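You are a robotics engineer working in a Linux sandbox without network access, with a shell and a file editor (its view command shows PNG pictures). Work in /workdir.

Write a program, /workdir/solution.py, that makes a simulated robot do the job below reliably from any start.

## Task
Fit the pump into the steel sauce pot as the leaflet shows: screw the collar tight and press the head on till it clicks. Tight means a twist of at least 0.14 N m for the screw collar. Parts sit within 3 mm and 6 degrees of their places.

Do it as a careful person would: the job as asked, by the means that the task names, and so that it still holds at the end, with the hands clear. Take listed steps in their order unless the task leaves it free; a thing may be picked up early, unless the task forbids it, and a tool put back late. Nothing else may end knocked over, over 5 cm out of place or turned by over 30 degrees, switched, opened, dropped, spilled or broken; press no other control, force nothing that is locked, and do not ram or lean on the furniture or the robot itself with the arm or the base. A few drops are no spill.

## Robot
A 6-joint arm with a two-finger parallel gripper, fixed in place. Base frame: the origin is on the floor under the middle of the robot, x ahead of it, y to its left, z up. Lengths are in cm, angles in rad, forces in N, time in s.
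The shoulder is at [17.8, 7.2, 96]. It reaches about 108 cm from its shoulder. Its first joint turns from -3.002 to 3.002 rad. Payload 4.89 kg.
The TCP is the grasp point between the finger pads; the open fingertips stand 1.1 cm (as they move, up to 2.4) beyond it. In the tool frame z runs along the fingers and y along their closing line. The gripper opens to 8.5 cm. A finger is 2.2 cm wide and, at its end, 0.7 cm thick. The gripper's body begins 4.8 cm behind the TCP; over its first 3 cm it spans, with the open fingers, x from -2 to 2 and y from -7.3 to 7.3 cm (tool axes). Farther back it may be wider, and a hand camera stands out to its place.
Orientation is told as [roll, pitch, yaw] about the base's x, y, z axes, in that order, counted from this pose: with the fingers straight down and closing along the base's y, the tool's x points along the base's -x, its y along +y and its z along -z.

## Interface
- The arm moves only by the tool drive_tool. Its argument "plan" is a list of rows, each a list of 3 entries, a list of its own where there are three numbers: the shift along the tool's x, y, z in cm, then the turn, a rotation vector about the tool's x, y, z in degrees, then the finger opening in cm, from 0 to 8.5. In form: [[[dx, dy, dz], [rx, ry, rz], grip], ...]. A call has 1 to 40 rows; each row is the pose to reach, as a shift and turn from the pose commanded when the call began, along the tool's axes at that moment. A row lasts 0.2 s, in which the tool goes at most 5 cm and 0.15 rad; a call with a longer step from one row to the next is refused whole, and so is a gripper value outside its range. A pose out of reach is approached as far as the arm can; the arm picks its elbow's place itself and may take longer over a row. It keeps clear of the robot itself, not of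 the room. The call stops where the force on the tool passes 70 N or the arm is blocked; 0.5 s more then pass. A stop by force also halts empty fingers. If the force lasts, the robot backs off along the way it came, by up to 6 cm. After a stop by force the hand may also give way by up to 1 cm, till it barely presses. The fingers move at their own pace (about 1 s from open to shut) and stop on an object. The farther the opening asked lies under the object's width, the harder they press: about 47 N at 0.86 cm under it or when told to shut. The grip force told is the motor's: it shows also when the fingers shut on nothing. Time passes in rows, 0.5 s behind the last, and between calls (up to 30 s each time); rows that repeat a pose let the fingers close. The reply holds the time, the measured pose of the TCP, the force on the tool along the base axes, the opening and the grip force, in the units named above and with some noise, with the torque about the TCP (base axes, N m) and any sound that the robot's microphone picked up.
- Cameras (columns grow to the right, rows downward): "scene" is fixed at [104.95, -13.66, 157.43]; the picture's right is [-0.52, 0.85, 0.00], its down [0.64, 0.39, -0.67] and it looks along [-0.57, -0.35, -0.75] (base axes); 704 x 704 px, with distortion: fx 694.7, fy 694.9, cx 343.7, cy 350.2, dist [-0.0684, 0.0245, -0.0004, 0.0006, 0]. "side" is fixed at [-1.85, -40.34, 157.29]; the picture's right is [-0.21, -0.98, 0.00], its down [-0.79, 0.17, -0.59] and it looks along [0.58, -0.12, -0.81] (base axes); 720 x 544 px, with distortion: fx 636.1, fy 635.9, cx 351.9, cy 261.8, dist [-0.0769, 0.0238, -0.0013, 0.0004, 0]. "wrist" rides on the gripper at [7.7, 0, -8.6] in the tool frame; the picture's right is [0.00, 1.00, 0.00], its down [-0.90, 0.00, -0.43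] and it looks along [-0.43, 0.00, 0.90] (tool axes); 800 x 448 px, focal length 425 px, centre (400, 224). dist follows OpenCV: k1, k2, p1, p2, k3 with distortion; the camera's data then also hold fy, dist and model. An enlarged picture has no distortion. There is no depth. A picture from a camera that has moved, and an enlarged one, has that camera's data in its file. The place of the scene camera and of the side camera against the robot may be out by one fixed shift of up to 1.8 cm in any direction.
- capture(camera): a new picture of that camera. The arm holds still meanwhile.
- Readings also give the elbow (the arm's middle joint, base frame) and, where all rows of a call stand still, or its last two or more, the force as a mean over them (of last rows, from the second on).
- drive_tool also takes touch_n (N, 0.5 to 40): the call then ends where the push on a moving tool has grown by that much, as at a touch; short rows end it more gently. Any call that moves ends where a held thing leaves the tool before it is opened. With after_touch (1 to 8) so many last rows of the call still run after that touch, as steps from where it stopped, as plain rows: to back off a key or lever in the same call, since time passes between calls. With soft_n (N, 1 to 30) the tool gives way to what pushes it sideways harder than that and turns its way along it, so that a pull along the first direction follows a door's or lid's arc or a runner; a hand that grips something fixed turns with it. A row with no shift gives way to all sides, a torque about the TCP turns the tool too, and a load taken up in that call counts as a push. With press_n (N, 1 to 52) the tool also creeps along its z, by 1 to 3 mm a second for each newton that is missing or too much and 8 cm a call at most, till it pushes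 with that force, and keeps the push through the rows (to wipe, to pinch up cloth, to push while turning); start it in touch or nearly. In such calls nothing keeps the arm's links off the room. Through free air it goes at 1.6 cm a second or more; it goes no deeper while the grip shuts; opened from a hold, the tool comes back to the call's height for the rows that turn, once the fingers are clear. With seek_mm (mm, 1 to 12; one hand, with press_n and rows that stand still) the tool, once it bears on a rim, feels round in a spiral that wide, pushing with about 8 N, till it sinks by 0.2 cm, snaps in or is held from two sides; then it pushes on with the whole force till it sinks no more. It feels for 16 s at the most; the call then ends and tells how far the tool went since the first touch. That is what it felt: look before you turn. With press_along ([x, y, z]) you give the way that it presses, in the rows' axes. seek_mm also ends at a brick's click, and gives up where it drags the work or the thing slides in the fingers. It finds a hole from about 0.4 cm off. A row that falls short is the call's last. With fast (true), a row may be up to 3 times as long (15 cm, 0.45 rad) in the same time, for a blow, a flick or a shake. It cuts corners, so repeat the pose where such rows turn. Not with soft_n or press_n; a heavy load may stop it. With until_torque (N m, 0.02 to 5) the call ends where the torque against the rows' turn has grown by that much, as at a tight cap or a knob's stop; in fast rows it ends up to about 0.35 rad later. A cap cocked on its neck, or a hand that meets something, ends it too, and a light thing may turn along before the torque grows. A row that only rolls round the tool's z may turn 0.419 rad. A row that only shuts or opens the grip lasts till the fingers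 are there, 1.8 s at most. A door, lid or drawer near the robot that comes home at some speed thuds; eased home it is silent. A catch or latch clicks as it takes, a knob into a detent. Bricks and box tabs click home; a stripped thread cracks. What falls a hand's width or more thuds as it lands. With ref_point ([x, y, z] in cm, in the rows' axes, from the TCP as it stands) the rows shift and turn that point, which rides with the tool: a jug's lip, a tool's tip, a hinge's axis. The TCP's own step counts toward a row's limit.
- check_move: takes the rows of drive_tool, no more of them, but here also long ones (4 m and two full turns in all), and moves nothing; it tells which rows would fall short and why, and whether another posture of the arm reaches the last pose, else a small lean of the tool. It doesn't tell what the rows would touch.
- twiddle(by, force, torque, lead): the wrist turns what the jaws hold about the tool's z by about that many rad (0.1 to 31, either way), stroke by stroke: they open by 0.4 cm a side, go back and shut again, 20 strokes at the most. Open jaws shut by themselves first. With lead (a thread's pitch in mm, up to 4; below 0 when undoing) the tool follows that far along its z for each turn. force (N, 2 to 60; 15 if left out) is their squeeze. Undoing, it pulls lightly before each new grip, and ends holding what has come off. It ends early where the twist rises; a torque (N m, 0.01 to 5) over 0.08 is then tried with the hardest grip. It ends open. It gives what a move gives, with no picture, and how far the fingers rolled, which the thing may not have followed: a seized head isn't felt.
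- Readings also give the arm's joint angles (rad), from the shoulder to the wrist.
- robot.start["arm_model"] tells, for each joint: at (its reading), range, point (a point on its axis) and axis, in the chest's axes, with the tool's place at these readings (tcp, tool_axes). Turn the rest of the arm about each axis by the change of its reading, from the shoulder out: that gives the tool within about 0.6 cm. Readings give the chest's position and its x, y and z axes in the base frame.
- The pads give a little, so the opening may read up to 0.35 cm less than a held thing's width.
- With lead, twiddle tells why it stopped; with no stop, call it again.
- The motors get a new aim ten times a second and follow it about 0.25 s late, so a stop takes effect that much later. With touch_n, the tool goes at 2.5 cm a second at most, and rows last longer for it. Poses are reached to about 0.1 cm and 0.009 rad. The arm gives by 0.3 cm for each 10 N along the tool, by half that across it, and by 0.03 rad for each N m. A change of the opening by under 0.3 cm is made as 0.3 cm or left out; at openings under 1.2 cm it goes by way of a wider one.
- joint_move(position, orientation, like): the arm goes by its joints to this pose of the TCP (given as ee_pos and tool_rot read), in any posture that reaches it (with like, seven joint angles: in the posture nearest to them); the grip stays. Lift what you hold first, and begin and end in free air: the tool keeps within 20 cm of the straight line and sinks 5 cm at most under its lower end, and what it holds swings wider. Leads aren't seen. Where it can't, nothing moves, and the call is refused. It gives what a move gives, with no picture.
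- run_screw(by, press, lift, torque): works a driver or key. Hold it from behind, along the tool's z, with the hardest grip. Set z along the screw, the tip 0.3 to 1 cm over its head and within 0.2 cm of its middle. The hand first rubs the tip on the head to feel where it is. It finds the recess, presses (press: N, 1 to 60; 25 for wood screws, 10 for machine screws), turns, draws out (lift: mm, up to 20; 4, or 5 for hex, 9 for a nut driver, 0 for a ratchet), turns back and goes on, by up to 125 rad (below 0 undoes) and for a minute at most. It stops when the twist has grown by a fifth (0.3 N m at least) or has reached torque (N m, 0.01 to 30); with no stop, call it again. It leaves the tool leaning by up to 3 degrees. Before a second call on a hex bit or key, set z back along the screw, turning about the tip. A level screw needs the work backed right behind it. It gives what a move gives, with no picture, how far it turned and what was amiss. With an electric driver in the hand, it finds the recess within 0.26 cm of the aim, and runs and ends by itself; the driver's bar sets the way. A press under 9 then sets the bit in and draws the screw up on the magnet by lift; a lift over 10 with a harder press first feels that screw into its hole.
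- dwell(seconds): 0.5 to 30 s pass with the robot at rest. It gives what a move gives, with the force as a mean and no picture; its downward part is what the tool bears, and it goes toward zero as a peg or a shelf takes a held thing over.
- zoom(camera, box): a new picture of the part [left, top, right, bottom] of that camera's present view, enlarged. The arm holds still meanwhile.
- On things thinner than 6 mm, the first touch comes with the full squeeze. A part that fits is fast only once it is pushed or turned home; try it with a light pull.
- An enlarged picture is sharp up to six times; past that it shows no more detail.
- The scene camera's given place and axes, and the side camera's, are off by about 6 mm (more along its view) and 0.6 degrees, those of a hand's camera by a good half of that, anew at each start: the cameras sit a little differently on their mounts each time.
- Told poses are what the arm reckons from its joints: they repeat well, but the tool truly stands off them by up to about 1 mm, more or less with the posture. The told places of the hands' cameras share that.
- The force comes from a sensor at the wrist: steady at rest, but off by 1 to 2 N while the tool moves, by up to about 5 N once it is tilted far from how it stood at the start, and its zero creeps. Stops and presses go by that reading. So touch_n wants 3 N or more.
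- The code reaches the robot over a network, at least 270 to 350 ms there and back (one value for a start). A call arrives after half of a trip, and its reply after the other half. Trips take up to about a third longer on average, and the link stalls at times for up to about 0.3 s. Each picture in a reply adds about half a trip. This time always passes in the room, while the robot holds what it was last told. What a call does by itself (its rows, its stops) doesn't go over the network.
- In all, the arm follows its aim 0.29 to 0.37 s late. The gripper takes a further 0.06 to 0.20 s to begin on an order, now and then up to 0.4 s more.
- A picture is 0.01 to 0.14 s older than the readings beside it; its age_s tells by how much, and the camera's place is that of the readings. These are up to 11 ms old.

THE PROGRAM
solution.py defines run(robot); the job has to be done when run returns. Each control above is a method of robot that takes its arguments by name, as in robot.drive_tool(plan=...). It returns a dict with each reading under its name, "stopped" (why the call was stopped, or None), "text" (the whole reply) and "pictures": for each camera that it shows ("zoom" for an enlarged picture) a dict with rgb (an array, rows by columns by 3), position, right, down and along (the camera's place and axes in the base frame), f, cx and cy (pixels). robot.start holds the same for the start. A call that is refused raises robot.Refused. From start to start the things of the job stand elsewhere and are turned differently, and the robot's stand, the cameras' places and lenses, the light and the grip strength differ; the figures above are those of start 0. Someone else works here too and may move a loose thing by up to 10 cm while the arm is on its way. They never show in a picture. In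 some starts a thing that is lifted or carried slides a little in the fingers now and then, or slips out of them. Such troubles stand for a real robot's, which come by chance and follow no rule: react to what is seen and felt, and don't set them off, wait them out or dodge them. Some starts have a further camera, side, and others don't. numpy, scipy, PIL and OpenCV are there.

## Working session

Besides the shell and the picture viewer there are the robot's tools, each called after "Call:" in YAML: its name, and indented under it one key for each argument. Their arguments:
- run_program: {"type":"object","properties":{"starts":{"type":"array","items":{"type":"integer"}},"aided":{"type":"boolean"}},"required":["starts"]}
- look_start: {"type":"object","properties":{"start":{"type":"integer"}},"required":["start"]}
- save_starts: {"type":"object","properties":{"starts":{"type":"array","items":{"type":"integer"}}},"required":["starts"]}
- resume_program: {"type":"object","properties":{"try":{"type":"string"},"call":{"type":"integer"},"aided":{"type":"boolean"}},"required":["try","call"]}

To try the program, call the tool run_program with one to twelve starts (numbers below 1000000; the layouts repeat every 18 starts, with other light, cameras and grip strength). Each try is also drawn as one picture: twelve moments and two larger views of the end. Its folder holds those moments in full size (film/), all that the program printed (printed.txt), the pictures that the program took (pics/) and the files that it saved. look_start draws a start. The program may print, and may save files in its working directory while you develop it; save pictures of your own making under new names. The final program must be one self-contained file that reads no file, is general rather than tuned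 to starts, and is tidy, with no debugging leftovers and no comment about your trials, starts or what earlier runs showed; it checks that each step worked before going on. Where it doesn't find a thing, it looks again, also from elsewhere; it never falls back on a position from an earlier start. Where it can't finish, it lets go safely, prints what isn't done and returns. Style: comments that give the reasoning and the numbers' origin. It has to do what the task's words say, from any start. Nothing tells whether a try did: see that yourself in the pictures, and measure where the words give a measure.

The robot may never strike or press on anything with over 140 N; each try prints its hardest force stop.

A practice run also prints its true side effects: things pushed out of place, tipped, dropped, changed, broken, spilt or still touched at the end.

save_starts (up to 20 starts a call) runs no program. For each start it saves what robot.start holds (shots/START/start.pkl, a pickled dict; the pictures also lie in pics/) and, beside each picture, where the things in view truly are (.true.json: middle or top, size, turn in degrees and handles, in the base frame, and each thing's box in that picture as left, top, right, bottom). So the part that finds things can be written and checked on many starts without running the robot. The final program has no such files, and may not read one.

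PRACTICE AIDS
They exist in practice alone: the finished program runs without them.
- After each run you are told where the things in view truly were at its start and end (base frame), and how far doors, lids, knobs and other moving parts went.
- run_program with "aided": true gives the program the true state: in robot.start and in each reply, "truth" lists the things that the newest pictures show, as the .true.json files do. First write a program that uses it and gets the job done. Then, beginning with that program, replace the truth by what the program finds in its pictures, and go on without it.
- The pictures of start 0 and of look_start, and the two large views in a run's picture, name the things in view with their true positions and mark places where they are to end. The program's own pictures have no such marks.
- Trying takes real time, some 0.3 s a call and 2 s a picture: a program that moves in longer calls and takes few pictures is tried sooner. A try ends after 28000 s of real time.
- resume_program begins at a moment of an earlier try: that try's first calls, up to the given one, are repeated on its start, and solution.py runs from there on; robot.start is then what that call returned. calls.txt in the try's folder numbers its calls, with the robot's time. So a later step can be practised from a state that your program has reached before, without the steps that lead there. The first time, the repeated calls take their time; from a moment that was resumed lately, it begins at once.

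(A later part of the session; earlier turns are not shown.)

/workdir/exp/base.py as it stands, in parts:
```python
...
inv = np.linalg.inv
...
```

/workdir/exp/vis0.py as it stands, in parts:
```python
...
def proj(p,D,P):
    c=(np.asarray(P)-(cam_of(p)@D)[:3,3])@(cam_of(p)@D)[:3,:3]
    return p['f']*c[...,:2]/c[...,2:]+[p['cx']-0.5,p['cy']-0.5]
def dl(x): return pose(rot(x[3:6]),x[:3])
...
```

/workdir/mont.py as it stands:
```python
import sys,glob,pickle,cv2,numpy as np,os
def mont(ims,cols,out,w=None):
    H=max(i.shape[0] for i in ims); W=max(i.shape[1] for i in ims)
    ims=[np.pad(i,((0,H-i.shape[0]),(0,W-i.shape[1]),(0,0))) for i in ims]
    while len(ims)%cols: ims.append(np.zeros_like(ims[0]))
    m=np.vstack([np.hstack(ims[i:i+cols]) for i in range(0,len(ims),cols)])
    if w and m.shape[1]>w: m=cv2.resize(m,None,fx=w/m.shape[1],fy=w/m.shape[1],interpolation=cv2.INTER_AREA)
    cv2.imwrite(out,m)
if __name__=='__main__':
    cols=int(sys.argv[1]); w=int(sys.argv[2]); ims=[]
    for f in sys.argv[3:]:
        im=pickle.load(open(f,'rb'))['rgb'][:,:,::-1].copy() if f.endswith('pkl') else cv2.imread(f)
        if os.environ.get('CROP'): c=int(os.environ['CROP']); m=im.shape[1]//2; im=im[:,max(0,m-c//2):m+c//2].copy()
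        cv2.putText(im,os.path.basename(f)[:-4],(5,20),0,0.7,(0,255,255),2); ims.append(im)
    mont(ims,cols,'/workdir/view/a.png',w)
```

View /workdir/view/a.png

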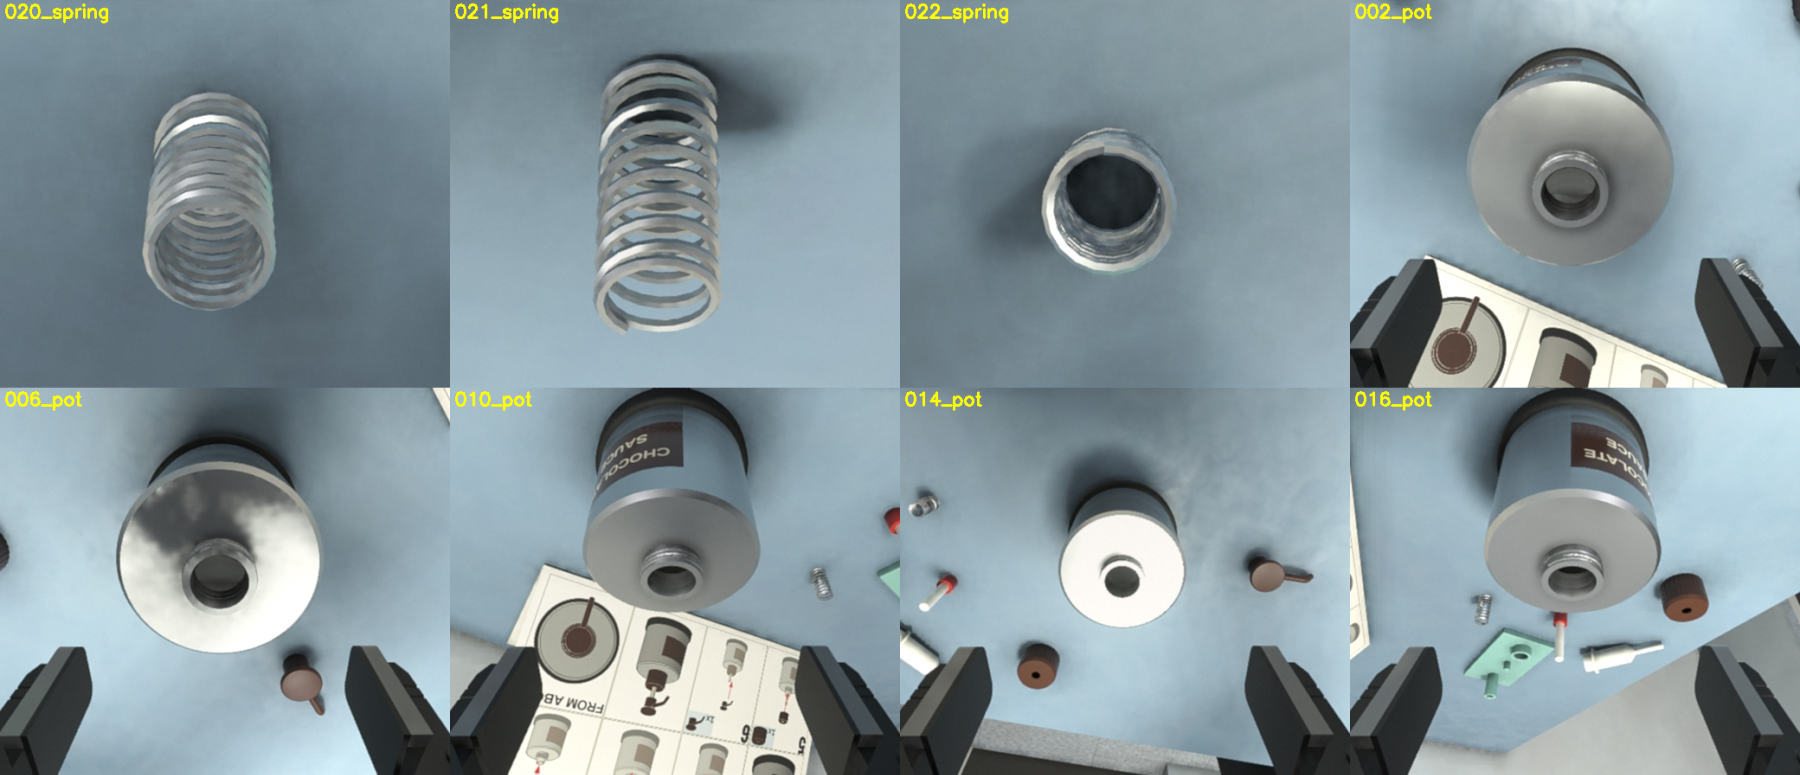

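```bash
cd /workdir && cat > src/10_geometry.py <<'E'
import functools
import itertools

import cv2
import numpy as np
from scipy import ndimage
from scipy.spatial.transform import Rotation

UP = np.array([0.0, 0.0, 1.0])


# --------------------------------------------------------------------------------------
# Geometry. A pose is a 4 x 4 matrix; most helpers also take stacks of them.
# --------------------------------------------------------------------------------------

def norm(vectors):
    return np.linalg.norm(vectors, axis=-1)


def unit(vectors):
    vectors = np.asarray(vectors, float)
    return vectors / np.maximum(norm(vectors), 1e-9)[..., None]


def angle_between(a, b):
    return np.arccos(np.clip((unit(a) * unit(b)).sum(-1), -1, 1))


def wrap(angle):
    return (angle + np.pi) % (2 * np.pi) - np.pi


def heading(azimuth, slope=np.pi / 2):
    """Unit vector at this azimuth, `slope` away from straight up."""
    azimuth, slope = np.broadcast_arrays(azimuth, slope)
    return np.stack([np.cos(azimuth) * np.sin(slope), np.sin(azimuth) * np.sin(slope),
                     np.cos(slope)], -1)


def circle_steps(count):
    return np.linspace(0, 2 * np.pi, count, endpoint=False)


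def frame(rotation=np.eye(3), origin=(0, 0, 0)):
    stack = np.broadcast_shapes(np.shape(rotation)[:-2], np.shape(origin)[:-1])
    pose = np.zeros(stack + (4, 4))
    pose[..., :3, :3], pose[..., :3, 3], pose[..., 3, 3] = rotation, origin, 1
    return pose


def frame_of_axes(y, z, origin):
    y, z = np.broadcast_arrays(y, z)
    return frame(np.stack([np.cross(y, z), y, z], -1), origin)


def shift(vector):
    return frame(origin=vector)


def turn(vector):
    return frame(Rotation.from_rotvec(np.array(vector, float)).as_matrix())


def spin(angle):
    return turn(np.multiply.outer(angle, UP))


def turn_of(pose):
    return Rotation.from_matrix(pose[..., :3, :3]).as_rotvec()


def invert(pose):
    return np.linalg.inv(pose)


def carry(pose, points):
    """The points (n x 3, or one) as seen from outside the pose."""
    points = np.asarray(points, float)
    if points.ndim == 1:
        return pose[..., :3, :3] @ points + pose[..., :3, 3]
    return points @ np.swapaxes(pose[..., :3, :3], -1, -2) + pose[..., None, :3, 3]


def nudge(step, pivot):
    """Rigid motion: a turn by step[3:6] about the pivot and a shift by step[:3]."""
    return shift(pivot + step[:3]) @ turn(step[3:6]) @ shift(-pivot)


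def aligning(start, end):
    """The shortest turn that lays one direction onto another."""
    axis = np.cross(start, end)
    if norm(axis) < 1e-6:
        axis = np.cross(start, [0.6, 0.8, 0.0])
    return turn(unit(axis) * angle_between(start, end))


def ring(radius, height, count=48):
    return radius * heading(circle_steps(count)) + height * UP


class Cone:
    """A cone's frustum (or a cylinder) between two points."""

    def __init__(self, colour, start, start_radius, end, end_radius):
        self.colour, self.start = colour, np.array(start, float)
        self.axis, self.length = unit(end - self.start), norm(end - self.start)
        self.radii = start_radius, end_radius
        self.corners = carry(shift(self.start) @ aligning(UP, self.axis),
                             np.r_[ring(start_radius, 0), ring(end_radius, self.length)])

    def distance(self, points):
        offset = points - self.start
        along = offset @ self.axis
        across = np.sqrt(np.maximum((offset * offset).sum(-1) - along ** 2, 0))
        across -= np.interp(along, (0, self.length), self.radii)
        along = np.abs(along - self.length / 2) - self.length / 2
        return (np.hypot(np.maximum(across, 0), np.maximum(along, 0))
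                + np.minimum(np.maximum(across, along), 0))


class Box:
    def __init__(self, colour, x, y, z):
        self.colour, self.spans = colour, np.sort([x, y, z])
        self.corners = np.array(list(itertools.product(*self.spans)))

    def distance(self, points):
        out = np.abs(points - self.spans.mean(1)) - np.ptp(self.spans, axis=1) / 2
        return norm(np.maximum(out, 0)) + np.minimum(out.max(-1), 0)

    def skin(self, spacing):
        """Points on the faces, at most `spacing` apart."""
        lines = [np.linspace(a, b, int(np.ceil((b - a) / spacing)) + 1) for a, b in self.spans]
        points = np.array(list(itertools.product(*lines)))
        return points[self.distance(points) > -1e-6]


def lathe(colour, *profile, at=(0, 0)):
    """Cones stacked along z, from a profile of (height, radius)."""
    return [Cone(colour, (*at, z0), r0, (*at, z1), r1)
            for (z0, r0), (z1, r1) in zip(profile, profile[1:]) if z1 > z0]

E
cat > exp/pot_meas.py <<'E'
from vis0 import *
D=dl(np.load('/tmp/x8.npy')) if __import__('os').path.exists('/tmp/x8.npy') else None
x=np.load('/tmp/x8.npy'); c=x[6:9]; print(x)
ps=[pickle.load(open(f,'rb')) for f in sorted(glob.glob('/workdir/runs/004_start8/*pot.pkl'))]
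# (r,z) edge-evidence map: mean gradient across projected circles
rs=np.arange(4.6,6.4,0.02); zs=np.arange(9.8,11.8,0.02)
def emap(ps,rs,zs,c,near=False):
    M=np.zeros((len(zs),len(rs)))
    for p in ps:
        im=cv2.GaussianBlur(p['rgb'].astype(np.float32),(0,0),0.7)
        g=np.sqrt((cv2.Sobel(im,-1,1,0)**2+cv2.Sobel(im,-1,0,1)**2).sum(2))/8; g=g/(g+8)
        a=np.linspace(0,2*np.pi,90,endpoint=False)
        if near: a=np.arctan2(p['position'][1]-c[1],p['position'][0]-c[0])+np.linspace(-1.2,1.2,90)
        Z,R,A=np.meshgrid(zs,rs,a,indexing='ij'); P=np.stack([c[0]+R*np.cos(A),c[1]+R*np.sin(A),Z+c[2]-12.6],-1)
        uv=proj(p,D,P).astype(np.float32).reshape(-1,90,2)
        M+=cv2.remap(g,uv[...,0],uv[...,1],cv2.INTER_LINEAR).mean(1).reshape(M.shape)
    return M/len(ps)
from scipy import ndimage
def peaks(M,rs,zs,n=4):
    m=(M==ndimage.maximum_filter(M,7)); idx=np.argwhere(m); idx=idx[np.argsort(-M[m])][:n]
    print([(round(rs[j],2),round(zs[i],2),round(M[i,j],2)) for i,j in idx])
if __name__=='__main__':
    np.set_printoptions(legacy='1.25')
    peaks(emap(ps,rs,zs,c),rs,zs)
    rs=np.arange(5,6.6,.02); zs=np.arange(-.5,2,.02); peaks(emap(ps,rs,zs,c,True),rs,zs)
    pn=[pickle.load(open(f,'rb')) for f in sorted(glob.glob('/workdir/runs/004_start8/*neck.pkl'))]
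    rs=np.arange(1.2,2.2,.01); zs=np.arange(12,13,.01); peaks(emap(pn,rs,zs,c),rs,zs)
    pb=[pickle.load(open(f'/workdir/runs/005_start8/{n}.pkl','rb')) for n in ('019_after','020_after','029_after','030_after','014_over','024_over')]
    rs=np.arange(.8,2,.01); zs=np.arange(12.5,14.6,.01); peaks(emap(pb,rs,zs,c),rs,zs,6)
E
cd exp && (test -f /tmp/x8.npy || python3 vis0.py) && python3 pot_meas.py; cd .. ; python3 - <<'E'
import pickle,numpy as np
t=pickle.load(open('/workdir/truth18.pkl','rb'))
for L in range(18):
    S=pickle.load(open(f'/workdir/shots/{L}/start.pkl','rb')); p=S['pictures']['scene']; c=np.array(p['position']); a=np.array(p['along']); aim=c+a*(78-c[2])/a[2]
    az=np.arctan2(aim[1],aim[0]-6)
    print(L,round(az,2),round(np.hypot(aim[0]-6,aim[1])),[(k.split()[-1][:3],round(float(np.arctan2(v['centre'][1],v['centre'][0]-6)-az),2),round(np.hypot(v['centre'][1],v['centre'][0]-6))) for k,v in t[L].items()][:6])
E
```

```text
[ 0.228 -0.068  0.034 -0.001 -0.     0.007 51.389 43.073 86.617  1.452]
[(5.18, 11.2, 0.71), (5.46, 10.9, 0.69), (6.0, 9.92, 0.35), (6.18, 10.38, 0.25)]
[(5.98, 0.14, 0.64), (5.52, 1.8, 0.6), (5.5, 1.72, 0.6), (5.98, 1.62, 0.57)]
[(1.45, 12.6, 0.79), (1.84, 12.6, 0.45), (1.91, 12.11, 0.42), (1.32, 12.22, 0.41)]
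[(1.85, 12.61, 0.54), (0.95, 14.12, 0.53), (1.03, 14.36, 0.53), (1.03, 14.19, 0.51), (1.85, 12.5, 0.5), (0.9, 14.55, 0.46)]
0 -0.92 64 [('pot', 0.1, 65), ('bar', 0.25, 101), ('spr', 0.16, 77), ('plu', -0.08, 87), ('col', -0.1, 52), ('hea', -0.29, 62)]
1 -0.69 72 [('pot', -0.02, 62), ('bar', 0.13, 91), ('spr', -0.11, 74), ('plu', -0.17, 77), ('col', -0.35, 63), ('hea', -0.29, 55)]
2 -0.7 81 [('pot', -0.11, 60), ('bar', 0.09, 86), ('spr', -0.16, 70), ('plu', 0.2, 94), ('col', -0.13, 79), ('hea', -0.26, 77)]
3 -0.91 72 [('pot', 0.14, 74), ('bar', 0.13, 86), ('spr', 0.28, 96), ('plu', 0.49, 80), ('col', 0.29, 64), ('hea', -0.1, 70)]
4 -0.78 53 [('pot', -0.11, 62), ('bar', 0.22, 88), ('spr', 0.33, 62), ('plu', 0.13, 52), ('col', -0.19, 46), ('hea', -0.56, 53)]
5 0.97 68 [('pot', 0.08, 64), ('bar', 0.27, 78), ('spr', 0.05, 81), ('plu', 0.12, 94), ('col', -0.12, 72), ('hea', -0.14, 51)]
6 -1.0 72 [('pot', 0.02, 73), ('bar', 0.47, 69), ('spr', 0.18, 77), ('plu', 0.47, 89), ('col', 0.24, 67), ('hea', 0.09, 50)]
7 0.71 46 [('pot', 0.37, 54), ('bar', 0.45, 64), ('spr', 0.16, 69), ('plu', 0.06, 55), ('col', 0.14, 42), ('hea', -0.03, 48)]
8 0.85 62 [('pot', -0.1, 63), ('bar', 0.37, 68), ('spr', 0.11, 78), ('plu', 0.2, 71), ('col', 0.23, 56), ('hea', -0.36, 51)]
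9 -0.9 73 [('pot', -0.33, 57), ('bar', -0.08, 52), ('spr', 0.19, 68), ('plu', 0.07, 72), ('col', -0.39, 77), ('hea', -0.16, 73)]
10 -0.46 85 [('pot', -0.18, 70), ('bar', 0.02, 93), ('spr', -0.21, 87), ('plu', -0.51, 65), ('col', -0.45, 76), ('hea', -0.34, 86)]
11 0.77 59 [('pot', 0.15, 64), ('bar', 0.46, 89), ('spr', 0.3, 73), ('plu', -0.13, 62), ('col', -0.02, 49), ('hea', 0.39, 60)]
12 0.62 52 [('pot', 0.42, 50), ('bar', 0.34, 69), ('spr', 0.28, 59), ('plu', 0.26, 79), ('col', 0.14, 60), ('hea', 0.13, 44)]
13 0.94 96 [('pot', -0.01, 79), ('bar', -0.06, 65), ('spr', 0.31, 71), ('plu', -0.1, 73), ('col', -0.24, 56), ('hea', 0.14, 63)]
14 -0.92 77 [('pot', -0.1, 67), ('bar', 0.25, 86), ('spr', 0.1, 82), ('plu', 0.12, 65), ('col', -0.12, 84), ('hea', -0.25, 56)]
15 0.9 60 [('pot', 0.14, 50), ('bar', -0.03, 72), ('spr', 0.27, 71), ('plu', -0.05, 74), ('col', -0.11, 57), ('hea', -0.33, 52)]
16 0.98 68 [('pot', -0.0, 63), ('bar', 0.28, 91), ('spr', 0.01, 80), ('plu', 0.18, 89), ('col', 0.07, 44), ('hea', -0.23, 68)]
17 0.95 62 [('pot', -0.1, 69), ('bar', 0.1, 69), ('spr', 0.07, 84), ('plu', 0.22, 65), ('col', 0.32, 83), ('hea', -0.09, 45)]
```

```bash
cd /workdir
cat > exp/feat.py <<'E'
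import sys,glob,pickle,numpy as np,cv2
sys.path.insert(0,'/workdir')
from mont import mont
def load(L):
    d=glob.glob(f'/workdir/runs/01[01]_start{36+L}')[0]
    return [pickle.load(open(f,'rb')) for f in sorted(glob.glob(d+'/*survey.pkl'))]
def tones(rgb):
    l=np.log(cv2.GaussianBlur(rgb.astype(np.float32),(0,0),0.8)+12)
    return np.dstack([l[...,0]-l[...,2],l[...,1]-(l[...,0]+l[...,2])/2,l.mean(2)])
def ramp(x,a,b): return np.clip((x-a)/(b-a),0,1)
if __name__=='__main__':
    out=[]
    for L,k in eval(sys.argv[1]):
        ps=load(L); T=np.concatenate([tones(p['rgb'])[:280:4,::4].reshape(-1,3) for p in ps])
        ref=np.median(T[T[:,0]<np.percentile(T[:,0],40)],0); ref=np.median(T[abs(T[:,0]-ref[0])<0.08],0); print(L,ref)
        t=tones(ps[k]['rgb'])-ref; a,g,v=t.transpose(2,0,1); s=-ref[0]
        K=cv2.getStructuringElement(cv2.MORPH_ELLIPSE,(5,5)); l=np.log(ps[k]['rgb'].astype(np.float32).mean(2)+30); l=cv2.GaussianBlur(l,(0,0),.5)
        tex=cv2.morphologyEx(l,cv2.MORPH_CLOSE,K)-cv2.morphologyEx(l,cv2.MORPH_OPEN,K)
        out+= [ps[k]['rgb'][:,:,::-1], cv2.applyColorMap((ramp(a,-.2,.8)*255).astype(np.uint8),cv2.COLORMAP_TURBO), cv2.applyColorMap((ramp(g,-.2,.2)*255).astype(np.uint8),cv2.COLORMAP_TURBO), cv2.applyColorMap((ramp(tex,0,.4)*255).astype(np.uint8),cv2.COLORMAP_TURBO)]
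    mont(out,4,'/workdir/view/a.png',2000)
E
python3 exp/feat.py "[(0,3),(2,0),(5,3),(11,4),(14,3),(15,0)]"
```

```text
0 [-0.45110035  0.0388155   5.1330357 ]
2 [-0.41364956  0.02486801  5.132293  ]
5 [-0.34732676  0.02889776  5.0489717 ]
11 [-0.36065865  0.03552628  5.035897  ]
14 [-0.21442914  0.02377176  5.0614414 ]
15 [-0.32258987  0.01565742  5.09003   ]
```

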